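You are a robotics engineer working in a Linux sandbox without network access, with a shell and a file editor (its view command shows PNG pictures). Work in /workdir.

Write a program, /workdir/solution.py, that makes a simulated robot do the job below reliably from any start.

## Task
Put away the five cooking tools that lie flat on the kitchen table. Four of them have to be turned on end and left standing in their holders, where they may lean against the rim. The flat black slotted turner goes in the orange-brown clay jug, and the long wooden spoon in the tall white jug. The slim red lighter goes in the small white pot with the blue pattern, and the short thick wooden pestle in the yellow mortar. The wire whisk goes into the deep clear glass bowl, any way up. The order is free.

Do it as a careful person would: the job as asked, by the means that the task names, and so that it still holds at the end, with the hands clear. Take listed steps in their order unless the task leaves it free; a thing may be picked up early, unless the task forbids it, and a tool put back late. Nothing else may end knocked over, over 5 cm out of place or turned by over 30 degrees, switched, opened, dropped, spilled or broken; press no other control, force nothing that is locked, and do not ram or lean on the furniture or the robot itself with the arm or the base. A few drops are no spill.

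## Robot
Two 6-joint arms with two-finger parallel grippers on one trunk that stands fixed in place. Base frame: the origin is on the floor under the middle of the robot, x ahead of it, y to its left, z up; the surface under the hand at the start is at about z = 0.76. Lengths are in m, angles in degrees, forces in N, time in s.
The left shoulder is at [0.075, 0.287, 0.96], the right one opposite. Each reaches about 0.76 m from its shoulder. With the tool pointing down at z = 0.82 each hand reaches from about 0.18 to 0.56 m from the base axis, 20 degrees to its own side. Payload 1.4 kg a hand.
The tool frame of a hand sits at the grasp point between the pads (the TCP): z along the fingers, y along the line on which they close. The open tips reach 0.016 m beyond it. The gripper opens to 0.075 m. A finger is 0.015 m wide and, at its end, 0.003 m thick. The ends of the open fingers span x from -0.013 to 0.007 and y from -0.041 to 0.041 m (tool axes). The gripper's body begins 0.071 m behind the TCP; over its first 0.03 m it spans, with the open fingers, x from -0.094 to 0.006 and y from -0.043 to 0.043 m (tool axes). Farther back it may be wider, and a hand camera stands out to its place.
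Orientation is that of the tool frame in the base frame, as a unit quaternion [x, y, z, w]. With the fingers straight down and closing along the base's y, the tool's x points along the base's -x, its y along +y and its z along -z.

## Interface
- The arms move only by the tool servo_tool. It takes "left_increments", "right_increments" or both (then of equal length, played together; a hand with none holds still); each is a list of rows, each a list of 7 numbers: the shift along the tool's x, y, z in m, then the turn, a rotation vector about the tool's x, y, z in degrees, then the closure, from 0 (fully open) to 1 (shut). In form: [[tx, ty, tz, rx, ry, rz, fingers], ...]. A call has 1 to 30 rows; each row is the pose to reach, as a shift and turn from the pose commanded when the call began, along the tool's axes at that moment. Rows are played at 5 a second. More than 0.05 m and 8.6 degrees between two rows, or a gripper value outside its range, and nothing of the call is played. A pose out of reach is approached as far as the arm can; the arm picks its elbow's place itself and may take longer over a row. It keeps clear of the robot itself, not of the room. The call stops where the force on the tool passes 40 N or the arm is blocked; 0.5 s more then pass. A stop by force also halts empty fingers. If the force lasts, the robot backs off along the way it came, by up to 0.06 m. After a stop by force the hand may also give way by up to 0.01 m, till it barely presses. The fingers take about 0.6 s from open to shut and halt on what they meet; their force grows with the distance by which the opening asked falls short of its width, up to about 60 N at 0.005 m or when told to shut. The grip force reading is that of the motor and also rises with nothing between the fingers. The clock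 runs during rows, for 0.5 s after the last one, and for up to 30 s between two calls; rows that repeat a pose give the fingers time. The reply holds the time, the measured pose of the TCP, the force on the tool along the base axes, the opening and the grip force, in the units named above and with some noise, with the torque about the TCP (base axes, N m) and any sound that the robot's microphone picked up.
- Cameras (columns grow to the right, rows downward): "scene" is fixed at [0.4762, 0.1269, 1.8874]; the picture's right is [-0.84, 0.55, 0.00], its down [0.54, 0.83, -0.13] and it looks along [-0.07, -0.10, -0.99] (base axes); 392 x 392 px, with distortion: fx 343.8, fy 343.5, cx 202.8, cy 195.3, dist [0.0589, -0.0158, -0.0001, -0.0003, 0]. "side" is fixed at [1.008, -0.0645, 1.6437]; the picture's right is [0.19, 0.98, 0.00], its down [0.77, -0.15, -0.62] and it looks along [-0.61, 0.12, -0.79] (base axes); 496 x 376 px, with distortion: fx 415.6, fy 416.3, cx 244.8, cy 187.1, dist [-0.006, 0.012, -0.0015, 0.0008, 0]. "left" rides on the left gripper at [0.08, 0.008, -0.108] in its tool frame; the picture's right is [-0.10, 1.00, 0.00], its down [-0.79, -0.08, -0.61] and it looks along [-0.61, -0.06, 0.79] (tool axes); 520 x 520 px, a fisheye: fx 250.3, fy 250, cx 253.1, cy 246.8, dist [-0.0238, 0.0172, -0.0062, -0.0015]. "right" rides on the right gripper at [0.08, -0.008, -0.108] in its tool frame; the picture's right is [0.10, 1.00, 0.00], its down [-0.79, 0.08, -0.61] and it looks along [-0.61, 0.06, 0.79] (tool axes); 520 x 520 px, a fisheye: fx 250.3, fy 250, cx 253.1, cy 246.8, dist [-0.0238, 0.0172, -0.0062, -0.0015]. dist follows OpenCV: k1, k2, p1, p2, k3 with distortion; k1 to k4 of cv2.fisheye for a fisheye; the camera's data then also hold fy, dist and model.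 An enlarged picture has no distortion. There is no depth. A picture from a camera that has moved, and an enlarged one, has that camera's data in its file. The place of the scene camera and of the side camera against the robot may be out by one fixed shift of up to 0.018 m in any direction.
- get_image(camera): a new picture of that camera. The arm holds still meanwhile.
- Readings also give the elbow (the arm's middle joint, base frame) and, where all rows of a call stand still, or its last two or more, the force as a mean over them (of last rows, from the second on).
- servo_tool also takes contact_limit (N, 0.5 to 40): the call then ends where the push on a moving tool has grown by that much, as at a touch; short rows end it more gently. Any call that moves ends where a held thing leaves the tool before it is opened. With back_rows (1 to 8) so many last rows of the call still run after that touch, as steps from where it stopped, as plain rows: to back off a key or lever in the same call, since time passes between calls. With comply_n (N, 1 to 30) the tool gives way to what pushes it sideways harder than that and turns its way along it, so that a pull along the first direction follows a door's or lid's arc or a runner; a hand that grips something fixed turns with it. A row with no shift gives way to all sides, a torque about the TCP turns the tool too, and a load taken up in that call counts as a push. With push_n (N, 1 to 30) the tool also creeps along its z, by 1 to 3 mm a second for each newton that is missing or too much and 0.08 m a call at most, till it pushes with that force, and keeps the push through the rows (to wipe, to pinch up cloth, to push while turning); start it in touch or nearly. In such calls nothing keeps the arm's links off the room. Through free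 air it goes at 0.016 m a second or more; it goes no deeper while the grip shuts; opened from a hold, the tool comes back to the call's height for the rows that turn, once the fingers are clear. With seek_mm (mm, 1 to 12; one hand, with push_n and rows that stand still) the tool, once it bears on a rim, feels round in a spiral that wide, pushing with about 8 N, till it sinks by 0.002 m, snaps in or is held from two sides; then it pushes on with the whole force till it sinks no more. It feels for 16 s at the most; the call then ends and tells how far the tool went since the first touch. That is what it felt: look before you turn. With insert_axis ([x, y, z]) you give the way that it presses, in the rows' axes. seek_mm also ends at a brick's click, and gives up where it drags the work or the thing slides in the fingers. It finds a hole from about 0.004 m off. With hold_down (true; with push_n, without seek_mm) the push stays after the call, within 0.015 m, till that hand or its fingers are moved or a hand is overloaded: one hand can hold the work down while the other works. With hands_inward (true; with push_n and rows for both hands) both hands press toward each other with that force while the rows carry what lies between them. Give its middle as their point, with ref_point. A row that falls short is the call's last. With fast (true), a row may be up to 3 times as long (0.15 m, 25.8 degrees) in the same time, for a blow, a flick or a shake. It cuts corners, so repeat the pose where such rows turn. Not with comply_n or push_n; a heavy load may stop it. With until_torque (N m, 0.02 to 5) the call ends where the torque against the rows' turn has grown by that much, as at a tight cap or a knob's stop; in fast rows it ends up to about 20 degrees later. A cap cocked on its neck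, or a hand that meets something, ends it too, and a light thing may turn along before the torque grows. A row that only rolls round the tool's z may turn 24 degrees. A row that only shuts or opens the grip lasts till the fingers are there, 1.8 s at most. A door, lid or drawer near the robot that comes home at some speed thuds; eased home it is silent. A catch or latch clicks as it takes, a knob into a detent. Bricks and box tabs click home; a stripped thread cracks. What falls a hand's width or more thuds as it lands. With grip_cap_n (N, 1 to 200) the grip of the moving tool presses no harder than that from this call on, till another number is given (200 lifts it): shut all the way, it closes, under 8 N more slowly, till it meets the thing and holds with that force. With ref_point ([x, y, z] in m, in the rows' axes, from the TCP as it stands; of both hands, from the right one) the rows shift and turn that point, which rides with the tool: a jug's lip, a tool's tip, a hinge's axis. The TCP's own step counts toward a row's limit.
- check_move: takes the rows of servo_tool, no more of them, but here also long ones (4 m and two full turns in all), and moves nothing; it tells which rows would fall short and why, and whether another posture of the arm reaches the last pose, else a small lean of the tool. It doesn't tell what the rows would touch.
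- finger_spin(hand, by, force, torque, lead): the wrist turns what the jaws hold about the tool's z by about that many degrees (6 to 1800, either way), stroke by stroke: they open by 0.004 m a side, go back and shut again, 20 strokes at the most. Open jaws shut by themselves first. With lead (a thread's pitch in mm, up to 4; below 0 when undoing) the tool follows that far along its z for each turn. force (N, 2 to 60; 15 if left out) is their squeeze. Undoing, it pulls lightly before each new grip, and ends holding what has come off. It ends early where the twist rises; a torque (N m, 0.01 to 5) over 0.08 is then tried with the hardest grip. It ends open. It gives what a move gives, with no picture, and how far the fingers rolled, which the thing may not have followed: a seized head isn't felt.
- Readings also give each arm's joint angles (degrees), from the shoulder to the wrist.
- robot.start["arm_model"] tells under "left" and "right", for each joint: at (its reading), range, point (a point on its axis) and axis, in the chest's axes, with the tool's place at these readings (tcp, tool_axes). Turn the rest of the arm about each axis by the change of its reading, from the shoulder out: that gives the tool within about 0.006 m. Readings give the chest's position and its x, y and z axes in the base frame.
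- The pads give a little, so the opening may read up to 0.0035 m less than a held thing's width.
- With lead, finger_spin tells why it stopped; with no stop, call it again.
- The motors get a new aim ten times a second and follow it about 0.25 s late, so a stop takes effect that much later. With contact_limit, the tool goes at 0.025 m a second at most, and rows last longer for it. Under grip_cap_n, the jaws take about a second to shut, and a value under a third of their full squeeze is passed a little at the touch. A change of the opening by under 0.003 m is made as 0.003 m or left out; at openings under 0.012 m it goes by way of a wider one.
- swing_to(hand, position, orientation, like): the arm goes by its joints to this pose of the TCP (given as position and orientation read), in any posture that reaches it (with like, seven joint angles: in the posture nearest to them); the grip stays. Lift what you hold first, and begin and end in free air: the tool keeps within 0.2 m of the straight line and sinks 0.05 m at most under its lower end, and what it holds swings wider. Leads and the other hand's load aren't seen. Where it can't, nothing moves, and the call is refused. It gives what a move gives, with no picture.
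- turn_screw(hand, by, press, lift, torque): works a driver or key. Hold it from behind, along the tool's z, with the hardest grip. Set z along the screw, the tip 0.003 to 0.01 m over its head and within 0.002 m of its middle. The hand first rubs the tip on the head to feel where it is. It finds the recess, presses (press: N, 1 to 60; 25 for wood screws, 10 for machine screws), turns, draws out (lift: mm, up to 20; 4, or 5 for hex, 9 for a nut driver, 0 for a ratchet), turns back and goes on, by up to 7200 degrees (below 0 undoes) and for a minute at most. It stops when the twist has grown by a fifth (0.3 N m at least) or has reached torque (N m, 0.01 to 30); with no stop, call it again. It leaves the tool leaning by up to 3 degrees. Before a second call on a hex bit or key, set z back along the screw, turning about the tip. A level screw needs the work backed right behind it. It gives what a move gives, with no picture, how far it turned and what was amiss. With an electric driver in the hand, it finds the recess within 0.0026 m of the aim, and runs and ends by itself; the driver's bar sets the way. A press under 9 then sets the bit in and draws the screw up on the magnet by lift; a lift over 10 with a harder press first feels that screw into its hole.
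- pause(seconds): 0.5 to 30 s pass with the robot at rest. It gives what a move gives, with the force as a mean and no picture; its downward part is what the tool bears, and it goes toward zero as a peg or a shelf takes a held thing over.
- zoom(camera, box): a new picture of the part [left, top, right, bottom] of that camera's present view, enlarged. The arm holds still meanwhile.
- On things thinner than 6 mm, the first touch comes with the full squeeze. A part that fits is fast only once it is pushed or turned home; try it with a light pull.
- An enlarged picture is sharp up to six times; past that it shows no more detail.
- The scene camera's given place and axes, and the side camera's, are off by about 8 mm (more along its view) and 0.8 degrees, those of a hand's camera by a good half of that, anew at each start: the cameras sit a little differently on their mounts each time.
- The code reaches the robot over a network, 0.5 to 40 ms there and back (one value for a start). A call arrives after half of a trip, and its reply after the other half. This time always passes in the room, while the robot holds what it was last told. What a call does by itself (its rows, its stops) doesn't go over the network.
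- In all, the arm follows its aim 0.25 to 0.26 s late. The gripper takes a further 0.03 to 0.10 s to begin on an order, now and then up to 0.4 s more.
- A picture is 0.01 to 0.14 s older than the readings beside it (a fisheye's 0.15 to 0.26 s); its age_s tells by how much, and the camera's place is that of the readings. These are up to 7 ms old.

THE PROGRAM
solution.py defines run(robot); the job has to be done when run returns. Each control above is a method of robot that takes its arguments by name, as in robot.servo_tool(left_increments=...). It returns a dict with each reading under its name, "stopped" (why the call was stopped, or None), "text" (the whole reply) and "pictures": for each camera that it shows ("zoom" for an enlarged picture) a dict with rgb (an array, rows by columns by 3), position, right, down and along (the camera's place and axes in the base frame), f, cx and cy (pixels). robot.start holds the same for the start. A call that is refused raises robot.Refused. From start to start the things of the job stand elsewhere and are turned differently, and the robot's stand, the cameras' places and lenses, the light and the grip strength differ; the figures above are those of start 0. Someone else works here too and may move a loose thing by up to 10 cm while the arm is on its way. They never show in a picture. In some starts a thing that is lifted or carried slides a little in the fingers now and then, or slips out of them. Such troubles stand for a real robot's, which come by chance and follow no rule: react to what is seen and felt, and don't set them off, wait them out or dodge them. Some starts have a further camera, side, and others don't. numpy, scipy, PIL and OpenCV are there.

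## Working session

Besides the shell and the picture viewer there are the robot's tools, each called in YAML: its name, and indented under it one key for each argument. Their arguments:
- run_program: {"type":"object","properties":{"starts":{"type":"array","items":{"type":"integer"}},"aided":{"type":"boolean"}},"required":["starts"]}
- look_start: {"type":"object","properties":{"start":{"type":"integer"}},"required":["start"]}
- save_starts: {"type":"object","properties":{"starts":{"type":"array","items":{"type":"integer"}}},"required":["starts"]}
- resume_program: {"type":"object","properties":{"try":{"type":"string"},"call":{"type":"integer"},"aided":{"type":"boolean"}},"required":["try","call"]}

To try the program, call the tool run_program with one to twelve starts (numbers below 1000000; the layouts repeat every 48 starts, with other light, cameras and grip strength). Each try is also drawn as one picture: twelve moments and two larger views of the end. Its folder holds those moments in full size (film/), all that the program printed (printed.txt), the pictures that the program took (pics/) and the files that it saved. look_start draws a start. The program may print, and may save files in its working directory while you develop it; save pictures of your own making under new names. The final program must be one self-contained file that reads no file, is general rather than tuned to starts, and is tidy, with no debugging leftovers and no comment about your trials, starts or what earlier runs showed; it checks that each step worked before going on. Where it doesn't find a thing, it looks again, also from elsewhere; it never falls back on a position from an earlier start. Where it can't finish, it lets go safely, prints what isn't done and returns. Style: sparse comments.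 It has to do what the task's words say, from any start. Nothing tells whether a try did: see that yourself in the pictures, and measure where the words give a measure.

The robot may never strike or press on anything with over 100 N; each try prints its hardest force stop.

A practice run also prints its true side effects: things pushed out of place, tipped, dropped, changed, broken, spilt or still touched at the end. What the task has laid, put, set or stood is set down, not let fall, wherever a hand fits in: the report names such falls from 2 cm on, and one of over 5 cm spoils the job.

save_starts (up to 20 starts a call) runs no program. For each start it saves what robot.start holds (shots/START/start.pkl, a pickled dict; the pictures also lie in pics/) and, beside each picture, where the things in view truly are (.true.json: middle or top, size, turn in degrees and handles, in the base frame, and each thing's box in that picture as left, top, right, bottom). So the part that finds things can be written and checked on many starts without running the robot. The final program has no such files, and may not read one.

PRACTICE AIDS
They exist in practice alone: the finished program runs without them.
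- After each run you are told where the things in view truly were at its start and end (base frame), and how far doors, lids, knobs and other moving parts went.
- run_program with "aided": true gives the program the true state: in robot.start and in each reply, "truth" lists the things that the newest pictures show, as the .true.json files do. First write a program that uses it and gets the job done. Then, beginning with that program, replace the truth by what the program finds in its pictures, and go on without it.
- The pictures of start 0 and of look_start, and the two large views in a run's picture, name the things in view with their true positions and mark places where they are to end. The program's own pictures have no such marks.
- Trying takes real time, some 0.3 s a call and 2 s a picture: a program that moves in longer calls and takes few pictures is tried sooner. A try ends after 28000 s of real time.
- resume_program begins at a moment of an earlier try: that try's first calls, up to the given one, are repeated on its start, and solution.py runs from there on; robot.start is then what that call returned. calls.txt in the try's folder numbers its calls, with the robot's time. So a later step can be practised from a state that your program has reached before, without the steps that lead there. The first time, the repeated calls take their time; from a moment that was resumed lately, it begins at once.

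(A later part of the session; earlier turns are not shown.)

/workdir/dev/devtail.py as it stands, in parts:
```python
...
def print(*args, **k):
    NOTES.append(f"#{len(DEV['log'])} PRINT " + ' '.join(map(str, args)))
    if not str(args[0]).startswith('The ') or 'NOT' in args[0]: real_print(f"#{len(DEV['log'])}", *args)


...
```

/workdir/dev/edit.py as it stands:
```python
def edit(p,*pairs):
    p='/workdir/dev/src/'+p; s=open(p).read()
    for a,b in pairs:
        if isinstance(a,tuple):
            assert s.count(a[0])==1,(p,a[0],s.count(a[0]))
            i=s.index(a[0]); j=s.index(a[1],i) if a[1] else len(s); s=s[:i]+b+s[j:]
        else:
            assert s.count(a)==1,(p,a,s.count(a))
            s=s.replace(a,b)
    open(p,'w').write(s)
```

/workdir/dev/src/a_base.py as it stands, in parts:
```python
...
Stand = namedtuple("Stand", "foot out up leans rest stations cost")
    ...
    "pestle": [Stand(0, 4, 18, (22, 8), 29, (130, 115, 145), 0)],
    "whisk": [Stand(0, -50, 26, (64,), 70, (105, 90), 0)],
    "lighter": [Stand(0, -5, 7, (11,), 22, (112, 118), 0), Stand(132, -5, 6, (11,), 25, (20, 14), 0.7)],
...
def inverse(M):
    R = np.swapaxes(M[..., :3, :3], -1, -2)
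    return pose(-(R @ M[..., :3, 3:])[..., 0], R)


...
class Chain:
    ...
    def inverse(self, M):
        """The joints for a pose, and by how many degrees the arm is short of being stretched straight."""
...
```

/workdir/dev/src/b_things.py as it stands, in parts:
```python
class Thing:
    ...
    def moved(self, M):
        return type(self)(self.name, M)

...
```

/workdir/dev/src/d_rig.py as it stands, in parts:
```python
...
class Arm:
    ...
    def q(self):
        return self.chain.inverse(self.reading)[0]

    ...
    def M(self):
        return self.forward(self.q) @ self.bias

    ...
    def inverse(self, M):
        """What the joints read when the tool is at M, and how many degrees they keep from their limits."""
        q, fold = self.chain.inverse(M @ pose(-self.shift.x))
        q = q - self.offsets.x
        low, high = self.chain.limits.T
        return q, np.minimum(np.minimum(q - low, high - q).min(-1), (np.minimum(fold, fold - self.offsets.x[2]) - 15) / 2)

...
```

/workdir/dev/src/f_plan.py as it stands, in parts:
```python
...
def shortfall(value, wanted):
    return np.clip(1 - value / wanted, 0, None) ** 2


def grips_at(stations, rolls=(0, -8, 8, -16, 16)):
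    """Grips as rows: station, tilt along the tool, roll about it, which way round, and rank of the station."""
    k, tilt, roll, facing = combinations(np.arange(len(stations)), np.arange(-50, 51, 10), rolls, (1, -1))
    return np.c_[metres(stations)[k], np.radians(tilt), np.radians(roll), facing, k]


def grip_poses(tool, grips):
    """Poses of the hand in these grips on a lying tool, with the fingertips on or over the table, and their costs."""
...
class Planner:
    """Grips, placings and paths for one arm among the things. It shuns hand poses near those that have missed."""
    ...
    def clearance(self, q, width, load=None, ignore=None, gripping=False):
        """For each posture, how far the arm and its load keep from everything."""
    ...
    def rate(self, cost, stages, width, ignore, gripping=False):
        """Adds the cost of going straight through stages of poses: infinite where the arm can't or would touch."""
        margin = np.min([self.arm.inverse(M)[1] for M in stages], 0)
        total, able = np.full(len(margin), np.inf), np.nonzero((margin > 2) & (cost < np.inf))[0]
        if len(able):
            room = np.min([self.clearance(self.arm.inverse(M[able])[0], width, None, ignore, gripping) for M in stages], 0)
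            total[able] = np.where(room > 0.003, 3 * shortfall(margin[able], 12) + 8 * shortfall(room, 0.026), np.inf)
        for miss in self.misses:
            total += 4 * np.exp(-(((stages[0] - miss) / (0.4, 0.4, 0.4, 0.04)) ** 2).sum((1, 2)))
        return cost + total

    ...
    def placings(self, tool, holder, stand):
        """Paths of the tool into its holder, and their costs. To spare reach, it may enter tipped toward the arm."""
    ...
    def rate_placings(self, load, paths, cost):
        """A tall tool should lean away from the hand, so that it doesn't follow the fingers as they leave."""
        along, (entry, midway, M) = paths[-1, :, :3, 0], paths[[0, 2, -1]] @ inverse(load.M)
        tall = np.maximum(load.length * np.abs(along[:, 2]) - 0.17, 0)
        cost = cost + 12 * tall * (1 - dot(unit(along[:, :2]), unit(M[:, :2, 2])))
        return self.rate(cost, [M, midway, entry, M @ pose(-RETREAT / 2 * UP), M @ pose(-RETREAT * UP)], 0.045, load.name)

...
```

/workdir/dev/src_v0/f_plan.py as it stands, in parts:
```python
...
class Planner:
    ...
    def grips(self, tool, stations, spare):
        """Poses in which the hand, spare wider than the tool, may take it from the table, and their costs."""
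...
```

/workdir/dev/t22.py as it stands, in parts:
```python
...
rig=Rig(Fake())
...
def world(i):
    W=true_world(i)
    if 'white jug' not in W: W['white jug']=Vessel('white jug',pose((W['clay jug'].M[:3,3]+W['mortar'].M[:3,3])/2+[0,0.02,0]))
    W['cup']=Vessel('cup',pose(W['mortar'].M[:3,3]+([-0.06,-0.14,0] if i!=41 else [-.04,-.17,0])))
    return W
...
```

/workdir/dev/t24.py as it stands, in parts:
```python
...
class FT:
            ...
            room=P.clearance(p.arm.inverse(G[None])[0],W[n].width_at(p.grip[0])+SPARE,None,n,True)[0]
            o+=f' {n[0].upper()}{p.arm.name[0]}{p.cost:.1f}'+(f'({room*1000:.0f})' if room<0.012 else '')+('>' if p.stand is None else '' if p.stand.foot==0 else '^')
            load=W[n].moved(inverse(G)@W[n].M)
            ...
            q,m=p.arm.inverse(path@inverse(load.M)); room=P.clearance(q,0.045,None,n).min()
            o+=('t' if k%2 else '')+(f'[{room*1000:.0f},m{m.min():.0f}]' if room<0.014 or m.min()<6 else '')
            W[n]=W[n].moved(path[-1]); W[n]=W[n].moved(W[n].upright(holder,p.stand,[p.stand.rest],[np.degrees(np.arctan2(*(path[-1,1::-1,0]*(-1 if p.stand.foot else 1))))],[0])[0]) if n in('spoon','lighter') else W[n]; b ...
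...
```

```bash
cd /workdir/dev; python3 - <<'E'
from edit import edit
edit('d_rig.py',('''        """What the joints read when the tool is at M, and how many degrees they keep from their limits."""''',
'''        """What the joints read when the tool is at M, and how far they keep from their limits. A stretched arm sways."""'''),
('(np.minimum(fold, fold - self.offsets.x[2]) - 15) / 2)','(np.minimum(fold, fold - self.offsets.x[2]) - 20) / 2)'))
edit('f_plan.py',('np.nonzero((margin > 2) & (cost < np.inf))[0]','np.nonzero((margin > 0.5) & (cost < np.inf))[0]'),
('np.where(room > 0.003, 3 * shortfall(margin[able], 12)','np.where(room > 0.002, 6 * shortfall(margin[able], 12)'))
edit('a_base.py',('Stand(0, -50, 26, (64,), 70, (105, 90), 0)','Stand(0, -50, 26, (64,), 67, (108, 90), 0), Stand(0, -50, 26, (64,), 67, (138,), 1.2)'))
E
sed -i "s/('>' if p.stand is None else '' if p.stand.foot==0 else '^')/('>' if p.stand is None else '' if p.stand.cost==0 else '^')/; s/room<0.014 or m.min()<6/room<0.014 or m.min()<7/" t24.py
export OMP_NUM_THREADS=1; (python3 t24.py 0 pwlst > /tmp/a0 2>&1 &); time python3 t24.py 1 pwlst > /tmp/a1 2>&1; sleep 10; paste -d'\n' /tmp/a0 /tmp/a1
```

```text
 0  Ll5.7> Ll0.7 Pr3.5t Sr0.1 Tl0.1 Wl0.4
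 1  Ll9.8^t Pr5.0> Pr0.1 Sr0.5t Tl0.8t Wl2.6t
 2  Ll7.6> Ll0.7 Pr2.8 Sr0.1 Tl0.2 Wl1.1
 3  Ll7.4^ Pr1.3 Sr0.1 Tl0.3 Wl1.6t
 4  Ll4.7> Ll0.8 Pr3.1 Sr0.1 Tl0.1 Wl0.4
 5  Ll7.7> Ll0.7 Pr2.7 Sr0.2 Tl0.2 Wl1.5
 6  Lr7.7(11)> Ll0.7 Pr4.8> Pr0.1 Sr0.7 Tl0.2 Wl1.0
 7  Ll7.3(8)^t Pr3.2 Sr0.9t Tl0.4 Wl2.9
 8  Ll9.8^[11,m25] Pr2.7 Sr0.4 Tl0.5 Wl1.3
 9  Lr11.3(7) Pr4.8(11) Sr0.1 Tl0.6t[10,m19] Wl2.2t
10  Ll7.8> Ll0.7 Pr2.7[10,m13] Sr0.5t Tl0.5t Wl2.0
11  Ll6.0(10)^ Pr3.0 Sr0.5t Tl0.3 Wl2.7[12,m10]
12  Ll10.9(12)^[11,m23] Pr2.9 Sr1.5t Tl0.5t Wl4.2[12,m10]
13  Lr4.4 Pr3.0 Sr0.4 Tl0.5 Wl2.9t[13,m9]
14  Ll6.3(10)^ Pr3.1t Sr0.5t Tl0.3 Wl1.1
15  Ll5.0> Ll0.7 Pr2.6 Sr0.2 Tl0.1 Wl0.4
16  Ll7.8> Ll0.7 Pr2.7 Sr1.0t Tl0.4 Wl3.1[12,m9]
17  Lr9.9(10) Pr2.6 Sr0.2 Tl0.0 Wl1.6
18  Ll8.2(8)^[13,m22] Pr3.9t Sr0.7t Tl0.8t Wl2.3[13,m12]
19  Ll9.6> Ll0.9 Pr2.4 Sr0.1 Tl0.1 Wl0.7
20  Ll7.2(7)^ Pr4.8> Pr0.1 Sr0.5t Tl0.3 Wl6.1t[6,m9]
21  Ll5.5^ Pr3.2 Sr0.1 Tl0.2 Wl0.5
22  Ll8.7^t Pr3.1t Sr0.1 Tl0.6t Wl1.3t
23  Ll9.1> Ll0.7 Pr3.6t[36,m7] Sr0.4 Tl0.4 Wl1.1
24  Ll9.5> Ll0.8 Pr2.8 Sr0.1 Tl0.1 Wl0.5
25  Ll5.3> Ll0.9 Pr2.6 Sr0.0 Tl0.3 Wl0.6
26  Ll8.3> Ll0.7 Pr3.2t Sr0.3 Tl0.4 Wl0.9
27  Ll5.0> Ll0.7 Pr3.1 Sr0.2 Tl0.0 Wl1.7t
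28  Ll9.0^[11,m27] Pr2.9 Sr0.5t Tl1.0t[13,m13] Wl1.6
29  Ll6.5> Ll0.8 Pr2.6 Sr0.1 Tl0.1 Wl1.0
30  Ll6.9> Ll0.7 Pr2.7 Sr0.5t Tl0.3 Wl2.2t
31  Ll7.0^t Pr2.8 Sr0.3 Tl0.4 Wl1.2
32  Ll8.3> Ll0.8 Pr2.7 Sr0.6t Tl0.2 Wl2.5t
33  Ll9.1> Ll0.8 Pr2.6 Sr0.3 Tl0.5[10,m13] Wl1.0
34  Lr8.4(10)[10,m14] Pr2.8 Sr0.0 Tl0.5t[12,m18] Wl1.0
35  Ll4.6^ Pr3.3 Sr0.5t Tl0.3 Wl1.7
36  Ll5.0> Ll0.8 Pr2.6 Sr0.0 Tl0.2 Wl0.6
37  Lr9.6> Lr1.0 Pr2.7 Sr0.1 Tl0.4 Wl1.4t
38  Ll7.3^ Pr3.1t Sr0.5t Tl0.5t Wl0.8
39  Ll9.1> Ll0.7 Pr4.9> Pr0.1 Sr0.1 Tl0.5[12,m16] Wl4.6t[12,m7]
40  Lr12.7(5)t[12,m14] Pr2.7 Sr1.8t Tl0.5t Wl6.4t[5,m10]
41  Ll5.5> Ll0.7 Pr0.7 Sr0.0 Tl0.1 Wl0.6
42  Ll13.0> Ll0.7 Pr4.2t[36,m7] Sr0.3 Tl0.3 Wl6.4t[6,m8]
43  Ll8.0^t[15,m7] Pr2.7 Sr0.8t Tl0.4 Wl2.2[13,m13]
44  Ll7.9(9)> Ll0.8 Pr2.9 Sr0.7t Tl0.0 Wl0.6
45  Lr4.4 Pr5.5t[41,m6] Sr1.3 Tl0.5t Wl1.5t
46  Ll5.5(10)^ Pr3.6t Sr0.5t Tl0.6t Wl1.2
47  Ll8.2> Ll0.9 Pr3.1 Sr0.1 Tl0.4 Wl6.0t[6,m9]
real	1m33.694s
user	1m32.462s
sys	0m0.550s
```

```bash
cd /workdir/dev; cat > t41.py <<'E'
from t24 import *
for i in (42,20,40,39):
  W=world(i); tb=FT(W); a=rig.arms[0]; tool=W['whisk']; holder=W['bowl']; P=Planner(a,list(W.values()),tb,[])
  print(i,holder.middle)
  for st,lean,out,up in ((108,64,-50,26),(138,64,-50,26),(108,55,-40,18),(108,45,-30,12),(138,55,-40,18),(20,64,-50,26)):
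    stand=Stand(0,out,up,(lean,),67,(st,),0); grips=grips_at(stand.stations); pl=P.placings(tool,holder,stand); res=[]
    own=grip_poses(tool,grips)[1]
    for k in np.nonzero((grips[:,2]==0)&(own<np.inf))[0]:
        load=tool.moved(inverse(grip_poses(tool,grips[k])[0][0])@tool.M); c=P.rate_placings(load,*pl); res.append((c.min()+own[k],k,c.argmin(),load,c.min()))
    c,k,j,load,c0=min(res,key=lambda r:r[0]); M=pl[0][:,j]@inverse(load.M); q,m=a.inverse(M)
    print('  ',st,lean,f'{c:.1f} {c0:.1f}','tilt',np.degrees(grips[k,1]).round(),grips[k,3],'way',pl[0][-1,j,:3,0],'z',M[-1,:3,2],'q',q[-1].round(),'m',m.round(),'room',(P.clearance(q,0.045,None,'whisk')*1000).round())
E
export OMP_NUM_THREADS=1; python3 t41.py
```

```text
42 [0.75 0.38 0.83]
   108 64 7.4 7.3 tilt 10.0 -1.0 way [0.   0.9  0.44] z [ 0.7   0.46 -0.55] q [ -8.  69.  49.   9. 111.  64.] m [13. 11.  6.  7.] room [54. 46. 22.  4.]
   138 64 inf inf tilt -30.0 1.0 way [0.9  0.   0.44] z [-0.07  0.   -1.  ] q [ -6.  79.  14.  91.  90. 174.] m [-56. -56. -56. -56.] room [57. 54. 44. 37.]
   108 55 6.6 6.6 tilt 0.0 -1.0 way [0.   0.82 0.57] z [ 0.71  0.41 -0.58] q [ -9.  70.  43.  14. 107.  58.] m [11. 10.  3.  5.] room [67. 58. 24. 10.]
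   108 45 4.3 4.2 tilt -10.0 -1.0 way [-0.   -0.71  0.71] z [ 0.85 -0.23 -0.47] q [ -4.  61.  64.  -6.  73. -53.] m [11. 12. 15. 15.] room [81. 72. 30.  8.]
   138 55 6.2 6.1 tilt 10.0 -1.0 way [0.   0.82 0.57] z [ 0.7   0.54 -0.47] q [ -9.  66.  51.   4. 115.  56.] m [14. 13.  8.  9.] room [74. 66. 30.  6.]
   20 64 inf inf tilt -30.0 1.0 way [0.9  0.   0.44] z [-0.07  0.   -1.  ] q [ -7.  82.  14.  88.  90. 173.] m [-55. -55. -55. -55.] room [50. 48. 38. 16.]
20 [0.74 0.4  0.83]
   108 64 6.9 6.9 tilt 10.0 -1.0 way [0.   0.9  0.44] z [ 0.7   0.46 -0.55] q [-11.  68.  51.   7. 109.  62.] m [13. 12.  8.  9.] room [54. 46. 22.  4.]
   138 64 inf inf tilt -30.0 1.0 way [0.9  0.   0.44] z [-0.07  0.   -1.  ] q [ -8.  79.  14.  91.  91. 172.] m [-54. -54. -54. -54.] room [53. 50. 41. 36.]
   108 55 5.8 5.8 tilt 0.0 -1.0 way [0.   0.82 0.57] z [ 0.71  0.41 -0.58] q [-12.  69.  45.  13. 105.  56.] m [12. 11.  4.  6.] room [67. 58. 24. 10.]
   108 45 4.3 4.2 tilt -10.0 -1.0 way [-0.   -0.71  0.71] z [ 0.85 -0.23 -0.47] q [ -7.  60.  66.  -7.  71. -55.] m [13. 13. 16. 16.] room [81. 72. 30.  8.]
   138 55 5.9 5.8 tilt 10.0 -1.0 way [0.   0.82 0.57] z [ 0.7   0.54 -0.47] q [-12.  65.  53.   3. 113.  54.] m [15. 14.  8. 10.] room [74. 66. 30.  6.]
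   20 64 inf inf tilt -30.0 1.0 way [0.9  0.   0.44] z [-0.07  0.   -1.  ] q [-10.  82.  14.  88.  91. 170.] m [-52. -52. -52. -52.] room [47. 44. 35. 16.]
40 [0.74 0.32 0.83]
   108 64 6.0 5.9 tilt 10.0 -1.0 way [0.   0.9  0.44] z [ 0.7   0.46 -0.55] q [ -3.  63.  60.   5. 115.  68.] m [10. 10. 12. 13.] room [55. 47. 22.  4.]
   138 64 inf inf tilt -30.0 1.0 way [0.9  0.   0.44] z [-0.07  0.   -1.  ] q [ -2.  79.  14.  91.  90. 178.] m [-60. -60. -60. -60.] room [46. 42. 32. 27.]
   108 55 3.5 3.5 tilt 0.0 -1.0 way [0.   0.82 0.57] z [ 0.71  0.41 -0.58] q [ -4.  63.  56.   9. 111.  61.] m [16. 15. 10. 11.] room [66. 57. 24. 10.]
   108 45 2.9 2.8 tilt -10.0 -1.0 way [-0.   -0.71  0.71] z [ 0.7  -0.37 -0.62] q [ -1.  65.  49.  18.  68. -58.] m [14. 13.  6.  8.] room [80. 71. 33. 18.]
   138 55 5.2 5.1 tilt 10.0 -1.0 way [0.   0.82 0.57] z [ 0.7   0.54 -0.47] q [ -3.  60.  62.   1. 120.  59.] m [10. 11. 13. 14.] room [83. 73. 30.  6.]
   20 64 inf inf tilt -30.0 1.0 way [0.9  0.   0.44] z [-0.07  0.   -1.  ] q [ -2.  82.  14.  88.  90. 178.] m [-60. -60. -60. -60.] room [37. 34. 26. 19.]
39 [0.73 0.36 0.83]
   108 64 5.8 5.7 tilt 10.0 -1.0 way [0.   0.9  0.44] z [ 0.7   0.46 -0.55] q [ -7.  62.  62.   2. 112.  65.] m [11. 12. 14. 14.] room [55. 47. 22.  4.]
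   138 64 inf inf tilt -30.0 1.0 way [0.9  0.   0.44] z [-0.07  0.   -1.  ] q [ -5.  79.  14.  91.  90. 175.] m [-57. -57. -57. -57.] room [41. 36. 26. 20.]
   108 55 3.4 3.4 tilt 0.0 -1.0 way [0.   0.82 0.57] z [ 0.71  0.41 -0.58] q [ -8.  62.  58.   7. 108.  59.] m [17. 16. 11. 12.] room [66. 58. 24. 10.]
   108 45 2.3 2.2 tilt -10.0 -1.0 way [-0.   -0.71  0.71] z [ 0.7  -0.37 -0.62] q [ -5.  63.  52.  18.  65. -61.] m [15. 14.  8.  9.] room [79. 71. 33. 18.]
   138 55 5.0 4.9 tilt 10.0 -1.0 way [0.   0.82 0.57] z [ 0.7   0.54 -0.47] q [ -7.  59.  64.  -2. 117.  56.] m [11. 12. 14. 15.] room [83. 73. 30.  6.]
   20 64 inf inf tilt -30.0 1.0 way [0.9  0.   0.44] z [-0.07  0.   -1.  ] q [ -6.  82.  14.  88.  90. 174.] m [-56. -56. -56. -56.] room [32. 28. 21. 15.]
```

```bash
cd /workdir/dev; ls; wc -l src/*; cat src/a_base.py src/b_things.py
```

```text
X.pkl
build.py
cal.pkl
cat.py
common.py
devtail.py
dv.py
e1.py
e2.py
e3.py
edit.py
ev.py
explib.py
forces.py
kin.py
models.py
rp.py
src
src_v0
src_v1
src_v2
t1.py
t10.py
t11.py
t12.py
t13.py
t14.py
t15.py
t16.py
t17.py
t18.py
t19.py
t2.py
t20.py
t21.py
t22.py
t23.py
t24.py
t25.py
t26.py
t27.py
t28.py
t29.py
t3.py
t30.py
t31.py
t32.py
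t33.py
t34.py
t35.py
t36.py
t37.py
t38.py
t39.py
t4.py
t40.py
t41.py
t5.py
t6.py
t7.py
t8.py
t9.py
vis.py
x1.py
  254 src/a_base.py
  196 src/b_things.py
  323 src/c_vision.py
  188 src/d_rig.py
   81 src/e_survey.py
  215 src/f_plan.py
  338 src/g_job.py
 1595 total
"""Puts five cooking tools away in their holders.

The outlines of known shapes are matched in the pictures of all cameras. The same matches calibrate the
cameras and the arms. Poses are 4 x 4 matrices in the base frame; joints are in degrees.
"""
import copy
import itertools
from collections import namedtuple

import cv2
import numpy as np
from scipy.spatial import ConvexHull
from scipy.spatial.transform import Rotation as Rot

TABLE = 0.76
UP = np.array([0.0, 0.0, 1.0])


def metres(rows):
    return np.array(rows, float) / 1000


# Stations along each tool in mm: place, half width, half thickness, height of the middle as it lies.
TOOLS = {
    "pestle": metres([(0, 0, 0, 19), (1, 13, 13, 19), (3, 14.5, 14.5, 19), (20, 20, 20, 19), (40, 17.5, 17.5, 19),
                      (70, 13.2, 13.2, 19), (110, 12.2, 12.2, 19), (150, 11.2, 11.2, 19), (164, 14, 14, 19),
                      (168, 9, 9, 19), (170, 0, 0, 19)]),
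    "lighter": metres([(0, 0, 0, 6), (0.2, 9, 5, 6), (2, 11.4, 6.3, 6), (82, 11.4, 6.3, 6), (86, 9.4, 5.3, 6),
                       (123, 9.4, 5.3, 6), (124, 3.5, 3.5, 6), (131, 3.2, 3.2, 6), (132, 0, 0, 6)]),
    "whisk": metres([(0, 0, 0, 10), (1, 2, 2, 10), (10, 2, 2, 10), (12, 10, 10, 10), (120, 10.3, 10.3, 17.5),
                     (127, 6, 6, 18.5), (150, 8, 8, 21), (182, 14.6, 14.6, 23.5), (212, 23, 23, 25.5),
                     (242, 26.7, 26.7, 27.5), (265, 22, 22, 28), (280, 13.5, 13.5, 29), (289, 0, 0, 29)]),
    "spoon": metres([(0, 0, 0, 8.5), (2, 4.7, 4.7, 8.5), (6, 6.4, 6.4, 8.5), (212, 4.9, 4.9, 8), (220, 12, 5, 8),
                     (230, 19, 5, 8), (245, 23.5, 5, 8.5), (258, 24.4, 5, 9), (275, 22, 4, 9.5), (290, 13.5, 3, 10),
                     (299, 0, 0, 10.5)]),
    "turner": metres([(0, 0, 0, 8), (4, 9.5, 6, 8), (12, 12, 7.5, 8), (45, 12.4, 7.5, 9), (80, 10.4, 7, 9.5),
                      (121, 8, 6, 12), (123, 4.3, 4, 12), (170, 4.4, 4, 15.5), (227, 4.5, 4, 7), (228, 20, 2, 4),
                      (233, 25, 2, 3.5), (257, 36.8, 2, 2), (316, 38.5, 2, 9), (324, 33.7, 2, 10), (327, 25, 2, 10.5),
                      (327.2, 0, 0, 10.5)]),
}
# Outer wall of each vessel in mm: height, radius. A cup is any small vessel that isn't part of the job.
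VESSELS = {
    "mortar": metres([(0, 43.5), (25, 47), (50, 54), (70, 61), (86.5, 65)]),
    "pot": metres([(0, 34), (10, 37), (95.5, 39)]),
    "bowl": metres([(0, 40), (18, 62), (34, 75), (50, 82), (70.5, 92)]),
    "white jug": metres([(0, 40), (25, 45.5), (48, 49.5), (90, 42), (125, 36), (152, 40.5)]),
    "clay jug": metres([(0, 43), (20, 52), (55, 55.5), (100, 49), (135, 52), (166, 56)]),
    "cup": metres([(0, 31), (95, 38)]),
}
# Middle line of the jugs' handles in mm: radius, height.
HANDLES = {
    "white jug": metres([(37, 128), (60, 127), (72, 102), (66, 70), (49, 56)]),
    "clay jug": metres([(54, 138), (68, 136), (78, 108), (75, 76), (58, 62)]),
}
HANDLE_RADIUS = 0.005
# Each tool's holder, in the order of work.
HOLDERS = {"pestle": "mortar", "whisk": "bowl", "lighter": "pot", "spoon": "white jug", "turner": "clay jug"}
# A way to stand a tool: the station of its foot, how far that is from the holder's axis and above the table (mm), the
# leans to let go at and the lean at rest, the stations where it may be gripped (the best first), and a cost.
Stand = namedtuple("Stand", "foot out up leans rest stations cost")
STANDS = {
    "pestle": [Stand(0, 4, 18, (22, 8), 29, (130, 115, 145), 0)],
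    "whisk": [Stand(0, -50, 26, (64,), 67, (108, 90), 0), Stand(0, -50, 26, (64,), 67, (138,), 1.2)],
    "lighter": [Stand(0, -5, 7, (11,), 22, (112, 118), 0), Stand(132, -5, 6, (11,), 25, (20, 14), 0.7)],
    "spoon": [Stand(0, -8, 6, (9,), 17, (185, 172, 198), 0)],
    "turner": [Stand(0, -8, 7, (12,), 21, (195, 205), 0)],
}
# Stations where a tool may be gripped to shift it on the table, the best first.
SHIFT_STATIONS = {"pestle": (75, 95, 115, 55), "whisk": (105, 85, 60, 35), "lighter": (55, 35, 75, 18, 105),
                  "spoon": (170, 140, 195, 100, 60), "turner": (105, 80, 150, 190, 50)}
# Colour against the table's, as logarithms of red over green, green over blue, and green; then how far each may stray.
WHITE = (-0.2, -0.4, 0.25, 0.1, 0.22, 0.8)
TINTS = {"pestle": (0.01, 0.02, -0.05, 0.09, 0.28, 0.6), "spoon": (0.01, -0.03, 0, 0.08, 0.24, 0.6),
         "turner": (-0.14, -0.32, -0.6, 0.14, 0.28, 0.5), "whisk": (-0.08, -0.16, 0.1, 0.18, 0.42, 0.5),
         "lighter": (0.8, -0.48, -0.7, 0.5, 0.25, 1), "mortar": (-0.04, 0.85, 0.3, 0.12, 0.65, 1),
         "clay jug": (0.3, 0.08, -0.6, 0.2, 0.5, 1), "bowl": (-0.09, -0.19, 0.1, 0.12, 0.25, 0.6),
         "pot": WHITE, "white jug": WHITE, "cup": (-0.2, -0.4, 0, 0.3, 0.5, 3)}
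# Wood hardly differs from the table, so its edge is told from a shadow's by the colours across it: the share
# of that cue, and the weights of log red, green and blue at TAPS outside the edge.
TAPS = metres([-6, -3, 0, 3, 6])
WOODEN = {
    "pestle": (0.3, [(0.7, -4.4, 3.1), (9.5, -2.1, -4.7), (2.9, -4.2, 1.9), (-8.2, 2.4, 0.7), (-4.9, 8.3, -1)]),
    "spoon": (0.55, [(8.3, -6.1, -0.1), (10.5, -15.2, 6.2), (-2.6, -3.6, 0.8), (-10.7, 14.5, -4.4), (-5.5, 10.4, -2.5)]),
}
# Two edges of an open finger as its own camera sees them, in the tool frame.
FINGER_EDGES = [metres([(3.7, 40.7, 15.9), (3.7, 41.3, 13.2), (3.7, 43.8, -1.3), (3.7, 45.9, -11.6), (3.7, 63.9, -55)]),
                metres([(-10.3, 38.7, 15.2), (-13.4, 38.7, 12.1), (-24.5, 38.7, -1.3), (-36, 38.7, -21.9)])]
# Balls that fill the hand, in the tool frame: x, y, z, radius. A finger's y counts from its pad.
FINGER_BALLS = metres([(1, 2, 12, 4), (-7, 2, 11, 4), (0, 3, 1, 6), (-16, 3, 0, 5), (-1, 5, -14, 8), (-27, 4, -14, 6),
                       (-2, 11, -31, 10), (-22, 10, -32, 10), (-43, 8, -32, 8), (-4, 14, -50, 13), (-30, 14, -50, 13),
                       (-57, 13, -49, 12), (-83, 14, -58, 12)])
PALM_BALLS = metres([(x, y, -71, 17) for x in (-78, -44, -6) for y in (-30, 0, 30)]
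                    + [(-44, 0, -98, 30), (-44, 0, -126, 30), (-78, 0, -88, 17), (86, 0, -113, 20)]
                    + [(x, 0, -113, 8) for x in (0, 18, 36, 54)])
# Corners of what a finger and half the palm hide from their camera.
FINGER_HULL = metres([(4, -1, 17), (4, 4, 17), (-11, -1, 16), (-40, -1, -20), (-83, -1, -55), (-83, 20, -55), (4, 27, -55)])
PALM_HULL = metres([(4, 60, -69), (-94, 45, -55), (4, 45, -85), (-14, 35, -140)])
# Balls that fill an arm: the shares of the vectors that Chain.forward gives in the centre, and the radius.
UPPER_BALLS = np.array([(1 - t, t, 0, 0, 0, 0, 0, 0.05) for t in np.linspace(0, 1, 5)]
                       + [(0, 1 - t, t, 0, 0, 0, 0, 0.04) for t in np.linspace(0.17, 0.83, 5)])
WRIST_BALLS = np.array([(0, 0, 1, 0, 0, 0, 0, 0.045)] + [(0, 0, 0, 1, *ball) for ball in metres(
    [(0, 0, 0, 34), (-35, 0, 25, 30), (0, 0, 35, 31), (0, 0, 60, 31)]
    + [(19 * np.cos(t), 19 * np.sin(t), 81, 13) for t in np.radians(np.arange(0, 360, 60))])])
LINK_BALLS = np.r_[UPPER_BALLS, WRIST_BALLS]
OPEN = 0.075
PARK = np.array([-75, 0, 85, 65, 90, 0])
SURVEY = np.array([(-10, -20, 108, 55, 50, -35), (-4, -8, 102, 69, 83, -2), (19, 8, 89, 66, 90, -72),
                   (50, 21, 67, 70, 123, 53), (26, 14, 78, 39, 95, 4), (21, 16, 79, 63, 87, 84)])


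def unit(v):
    v = np.asarray(v, float)
    return v / (np.linalg.norm(v, axis=-1, keepdims=True) + 1e-12)


def dot(a, b):
    return (a * b).sum(-1)


def level(angle):
    angle = np.asarray(angle, float)
    return np.stack([np.cos(angle), np.sin(angle), 0 * angle], -1)


def pose(p=(0, 0, 0), R=np.eye(3)):
    p = np.asarray(p, float)
    M = np.zeros(np.broadcast_shapes(p.shape[:-1], R.shape[:-2]) + (4, 4))
    M[..., :3, :3], M[..., :3, 3], M[..., 3, 3] = R, p, 1
    return M


def turn(vector):
    vector = np.asarray(vector, float)
    return Rot.from_rotvec(vector.reshape(-1, 3)).as_matrix().reshape(vector.shape + (3,))


def axes(x, z):
    """The rotation with this x axis whose z axis is nearest to z."""
    x, z = np.broadcast_arrays(unit(x), z)
    y = unit(np.cross(z, x))
    return np.stack([x, y, np.cross(x, y)], -1)


def step(twist, pivot=np.zeros(3)):
    """The motion of a twist: a rotation vector about the pivot, then a shift."""
    R = turn(twist[..., :3])
    return pose(twist[..., 3:] + pivot - R @ pivot, R)


def raised(M, height):
    return pose(np.multiply.outer(height, UP)) @ M


def twist_of(M):
    return np.r_[Rot.from_matrix(M[:3, :3]).as_rotvec(), M[:3, 3]]


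def inverse(M):
    R = np.swapaxes(M[..., :3, :3], -1, -2)
    return pose(-(R @ M[..., :3, 3:])[..., 0], R)


def carry(M, points):
    return points @ np.swapaxes(M[..., :3, :3], -1, -2) + M[..., None, :3, 3]


def spaced(rows, gap, columns=3):
    """Evenly spaced rows along a polyline."""
    arc = np.r_[0, np.cumsum(np.linalg.norm(np.diff(rows[:, :columns], axis=0), axis=1))]
    at = np.linspace(0, arc[-1], int(arc[-1] / gap) + 2)
    return np.stack([np.interp(at, arc, column) for column in rows.T], -1)


def segments(lines):
    """Middles and directions of the pieces of polylines."""
    lines = np.asarray(lines)
    return (lines[:, 1:] + lines[:, :-1]).reshape(-1, 3) / 2, unit(np.diff(lines, axis=1)).reshape(-1, 3)


def joined(pairs):
    return tuple(np.concatenate(part) for part in zip(*pairs))


def combinations(*values):
    return [grid.ravel() for grid in np.meshgrid(*values, indexing="ij")]


def spread(degrees, millimetres):
    """The standard deviations of a twist."""
    return np.r_[np.radians(np.broadcast_to(degrees, 3)), np.broadcast_to(millimetres, 3) / 1000]


class Unknown:
    """A few numbers to be estimated, which are expected to be near zero."""

    def __init__(self, sigma):
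        self.sigma = np.asarray(sigma, float) + 1e-7
        self.x = np.zeros(len(self.sigma))


class Chain:
    """Closed-form kinematics of one arm. Its joints: yaw, shoulder, elbow, pitch, bend, roll."""

    def __init__(self, model, chest):
        point = np.array(model["point"]) + chest
        self.side = -np.sign(model["axis"][0][2])
        self.limits = np.delete(np.array(model["range"]), 2, 0)
        self.base = np.r_[point[0, :2], point[1, 2]]
        self.offset = np.linalg.norm(point[1] - self.base)
        self.upper = np.linalg.norm(point[3] - point[1])
        self.fore = np.linalg.norm(point[4] - point[3])
        self.crook = np.radians(model["at"][1] + model["at"][3]) - np.arccos((point[4, 2] - point[3, 2]) / self.fore)
        bend_axis = np.array(model["axis"][5])
        wrist = point[5] + bend_axis * dot(point[4] - point[5], bend_axis)
        self.link = np.linalg.norm(wrist - point[4])
        self.tool = np.array(model["tool_axes"]) @ (np.array(model["tcp"]) + chest - wrist) * [1, 0, 1]

    def forward(self, q):
        """The tool's pose; then shoulder, elbow, pitch joint and wrist, and the wrist's axes ahead, across and over."""
        q = np.radians(q)
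        out = level(-self.side * q[..., 0])

        def way(angle):
            return np.sin(angle)[..., None] * out + np.cos(angle)[..., None] * UP

        shoulder = self.base + self.offset * out
        elbow = shoulder + self.upper * way(q[..., 1])
        knuckle = elbow + self.fore * way(q[..., 1] + q[..., 2] - self.crook)
        pitch = q[..., 1] + q[..., 2] + q[..., 3]
        wrist = knuckle + self.link * way(pitch)
        bend, roll = self.side * (q[..., 4:5] - np.pi / 2), -self.side * q[..., 5:6]
        z = np.cos(bend) * way(pitch) + np.sin(bend) * np.cross(UP, out)
        under = way(pitch + np.pi / 2)
        R = axes(np.cos(roll) * under + np.sin(roll) * np.cross(z, under), z)
        vectors = [shoulder, elbow, knuckle, wrist, way(pitch), np.cross(UP, out), -under]
        return pose(wrist + R @ self.tool, R), np.stack(vectors, -2)

    def inverse(self, M):
        """The joints for a pose, and by how many degrees the arm is short of being stretched straight."""
        wrist = M[..., :3, 3] - M[..., :3, :3] @ self.tool - self.base
        out = unit(wrist * [1, 1, 0])
        x, z = M[..., :3, 0], M[..., :3, 2]
        pitch = np.arctan2(dot(z, out), z[..., 2]) % (2 * np.pi)
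        bend = np.arcsin(np.clip(dot(z, np.cross(UP, out)), -1, 1))
        under = np.cos(pitch)[..., None] * out - np.sin(pitch)[..., None] * UP
        roll = np.arctan2(dot(x, np.cross(z, under)), dot(x, under))
        r = dot(wrist, out) - self.offset - self.link * np.sin(pitch)
        h = wrist[..., 2] - self.link * np.cos(pitch)
        fold = np.arccos(np.clip((r * r + h * h - self.upper ** 2 - self.fore ** 2) / (2 * self.upper * self.fore), -1, 1))
        shoulder = np.arctan2(r, h) - np.arctan2(self.fore * np.sin(fold), self.upper + self.fore * np.cos(fold))
        elbow = fold + self.crook
        q = [-self.side * np.arctan2(out[..., 1], out[..., 0]), shoulder, elbow, pitch - shoulder - elbow,
             np.pi / 2 + self.side * bend, -self.side * roll]
        return np.degrees(np.stack(q, -1)), np.degrees(fold)


class Thing:
    """Something on the table. Its x axis runs along a tool, or from a vessel's axis to its handle."""
    lying = faint = False

    def __init__(self, name, M):
        self.name, self.M = name, M

    def moved(self, M):
        return type(self)(self.name, M)

    @property
    def middle(self):
        return carry(self.M, self.centre[None])[0]

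    def outline(self, eye):
        """Points and tangents of the outline as seen from eye."""
        points, tangents = self.own_outline(carry(inverse(self.M), eye[None])[0])
        return carry(self.M, points), tangents @ self.M[:3, :3].T


class Tool(Thing):
    """A tool. Its stations run from 0 at the handle's end, or the pestle's thick end, to its length."""

    def __init__(self, name, M):
        super().__init__(name, M)
        self.shape = TOOLS[name]
        self.length = self.shape[-1, 0]
        self.centre = self.axis_at(self.length / 2)
        self.slack = spread((0, 1.5, 1.5), (6, 4, 2)) if name == "pestle" else spread((2, 0.2, 1.5), (6, 4, 0.5))

    @property
    def lying(self):
        return self.skin()[:, 2].max() < TABLE + 0.045

    @property
    def faint(self):
        return self.name in WOODEN and self.lying

    def axis_at(self, s):
        s = np.asarray(s, float)
        return np.stack([s, 0 * s, np.interp(s, self.shape[:, 0], self.shape[:, 3])], -1)

    def upright(self, holder, stand, lean, way, roll):
        """Poses with the foot in a holder, for each lean, direction of lean and roll in degrees."""
        lean, way, roll = np.radians([lean, way, roll])
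        x = np.sin(lean)[:, None] * level(way) + np.cos(lean)[:, None] * UP
        at = holder.M[:3, 3] + (stand.out * level(way) + stand.up * UP) / 1000
        end = pose(self.axis_at(stand.foot / 1000), turn(np.pi * UP * (stand.foot > 0)))
        return pose(at, axes(x, UP) @ turn(roll[:, None] * [1, 0, 0])) @ inverse(end)

    def width_at(self, s):
        return 2 * np.interp(s, self.shape[:, 0], self.shape[:, 1])

    def own_outline(self, eye):
        gap = self.length / 60
        s, a, b, _ = spaced(self.shape, gap, 2).T + 1e-5
        way = (eye - self.axis_at(s)) / np.c_[a, a, b]
        cosine = (1 + way[:, 0] * np.gradient(a, s)) / np.hypot(way[:, 1], way[:, 2])
        aside, toward = np.arccos(np.clip(cosine, -1, 1)), np.unwrap(np.arctan2(way[:, 2], way[:, 1]))
        _, s, a, b, aside, toward = spaced(np.c_[b * aside, s, a, b, aside, toward], gap, 3).T
        sides = [self.axis_at(s) + np.c_[0 * s, a * np.cos(t), b * np.sin(t)] for t in (toward - aside, toward + aside)]
        points, tangents = segments([sides[1], sides[0][::-1]])
        grazed = np.sin(aside[1:]) + np.sin(aside[:-1]) > 0.01
        centres, radii = self.own_balls()
        seen = np.r_[grazed, grazed[::-1]] & ~behind(points, eye, centres, radii - 0.003)
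        return points[seen], tangents[seen]

    def skin(self):
        return carry(self.M, self.axis_at(np.linspace(0.03, 0.97, 30) * self.length))

    def own_balls(self):
        s = np.linspace(0.006, self.length - 0.006, int(self.length / 0.012))
        a, b = (np.interp(s, self.shape[:, 0], self.shape[:, k]) for k in (1, 2))
        radius = np.minimum(np.maximum(b, np.minimum(a, 0.007)), np.minimum(s, self.length - s))
        middle, out = self.axis_at(s), (a - radius)[:, None] * [0, 1, 0]
        wide = a - radius > 0.003
        return joined([(middle, radius), ((middle + out)[wide], radius[wide]), ((middle - out)[wide], radius[wide])])

    def balls(self):
        points, radii = self.own_balls()
        return carry(self.M, points), radii

    def hides(self, points, eye):
        return behind(points, eye, *self.balls())

    def distance(self, points):
        return ball_distance(points, *self.balls())

    def gap(self, points):
        """The distance as seen from above."""
        centres, radii = self.balls()
        return ball_distance(points * [1, 1, 0], centres * [1, 1, 0], radii)


class Vessel(Thing):
    slack = spread((0, 0, 3), (5, 5, 0))

    def __init__(self, name, M):
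        super().__init__(name, M)
        self.wall = VESSELS[name]
        self.height, self.rim = self.wall[-1]
        self.centre = self.height * UP
        self.handle = np.insert(spaced(HANDLES[name], 0.008), 1, 0, 1) if name in HANDLES else np.zeros((0, 3))

    def covers(self, points, eye):
        """Which points the wall hides. Nothing shows in the dark of the clay jug."""
        z = np.linspace(0, self.height, 14)
        t = (z - points[:, 2:]) / (eye[2] - points[:, 2:] + 1e-9)
        xy = points[:, None, :2] + t[..., None] * (eye - points)[:, None, :2]
        within = np.linalg.norm(xy, axis=-1) < np.interp(z, *self.wall.T) - 0.002
        inside = np.hypot(*points.T[:2]) < np.interp(points[:, 2], *self.wall.T, right=0) - 0.005
        return ((within != (inside & (self.name != "clay jug"))[:, None]) & (t > 0) & (t < 1)).any(1)

    def hides(self, points, eye):
        if self.name == "bowl":
            return np.zeros(len(points), bool)
        own = inverse(self.M)
        return self.covers(carry(own, points), carry(own, eye[None])[0])

    def skin(self):
        return carry(self.M, self.centre + (self.rim - 0.008) * level(np.linspace(0, 2 * np.pi, 30)))

    def flank(self, eye):
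        """Points of the outer wall that face the eye."""
        way = eye - self.middle
        angle, z = combinations(np.linspace(-0.9, 0.9, 9), np.linspace(0.02, 0.07, 6))
        points = np.interp(z, *self.wall.T)[:, None] * level(angle + np.arctan2(way[1], way[0])) + z[:, None] * UP
        return self.M[:3, 3] + points[:len(points) if unit(way)[2] < 0.93 else 1]

    def own_outline(self, eye):
        out = level(np.linspace(0, 2 * np.pi, 64, endpoint=False))
        parts = []
        z = np.linspace(0.008, self.height - 0.008, 18)
        r = np.interp(z, *self.wall.T)
        slope = np.gradient(r, z)
        c = (r + slope * (eye[2] - z)) / np.hypot(*eye[:2])
        z, r, slope, c = (v[np.abs(c) < 0.8] for v in (z, r, slope, c))
        for sign in (1, -1):
            side = level(np.arctan2(eye[1], eye[0]) + sign * np.arccos(c))
            parts.append((r[:, None] * side + z[:, None] * UP, unit(UP + slope[:, None] * side)))
        if len(self.handle):
            side = HANDLE_RADIUS * unit(np.cross(np.gradient(self.handle, axis=0), eye - self.handle))
            parts.append(segments([self.handle + side, self.handle - side]))
        points, tangents = joined(parts)
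        seen = ~self.covers(points, eye)
        return joined([(self.centre + self.rim * out, np.cross(UP, out)), (points[seen], tangents[seen])])

    def gap(self, points):
        return np.linalg.norm((points - self.middle)[..., :2], axis=-1) - self.wall[0, 1]

    def contains(self, tool):
        foot = min(tool.skin(), key=lambda point: point[2])
        return not tool.lying and foot[2] < self.middle[2] - 0.02 and np.linalg.norm((foot - self.middle)[:2]) < self.rim

    def distance(self, points):
        own = (points - self.M[:3, 3]) @ self.M[:3, :3]
        r, z = np.hypot(own[..., 0], own[..., 1]), own[..., 2]
        wall = np.abs(r - np.interp(z, *self.wall.T) + 0.0025)
        distance = np.hypot(wall, np.maximum(z - self.height, 0)) - 0.0025
        if len(self.handle):
            distance = np.minimum(distance, ball_distance(own, self.handle, np.full(len(self.handle), 0.007)))
        return distance


def without(things, *names):
    return [thing for thing in things if thing.name not in names]


def footing(things):
    return [thing for thing in things if thing.lying or thing.name in VESSELS]


def overlap(thing, others):
    """The share of a thing that lies where others are."""
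    return np.mean(np.any([other.gap(thing.skin()) < 0.008 for other in others], 0))


def ball_distance(points, centres, radii):
    """From points to a cluster of balls; only a lower bound where that is far."""
    middle = centres.mean(0)
    distance = np.linalg.norm(points - middle, axis=-1) - (np.linalg.norm(centres - middle, axis=1) + radii).max()
    near = distance < 0.04
    close = points[near] - middle
    squares = dot(close, close)[:, None] - 2 * close @ (centres - middle).T + dot(centres - middle, centres - middle)
    distance[near] = (np.sqrt(np.maximum(squares, 0)) - radii).min(1)
    return distance


def behind(points, eye, centres, radii):
    """Which points lie behind one of the balls."""
    way, centres = points - eye, centres - eye
    along = unit(way) @ centres.T
    between = (along > 0.03) & (along < np.linalg.norm(way, axis=1)[:, None])
    return (between & (dot(centres, centres) - along ** 2 < radii ** 2)).any(1)
```

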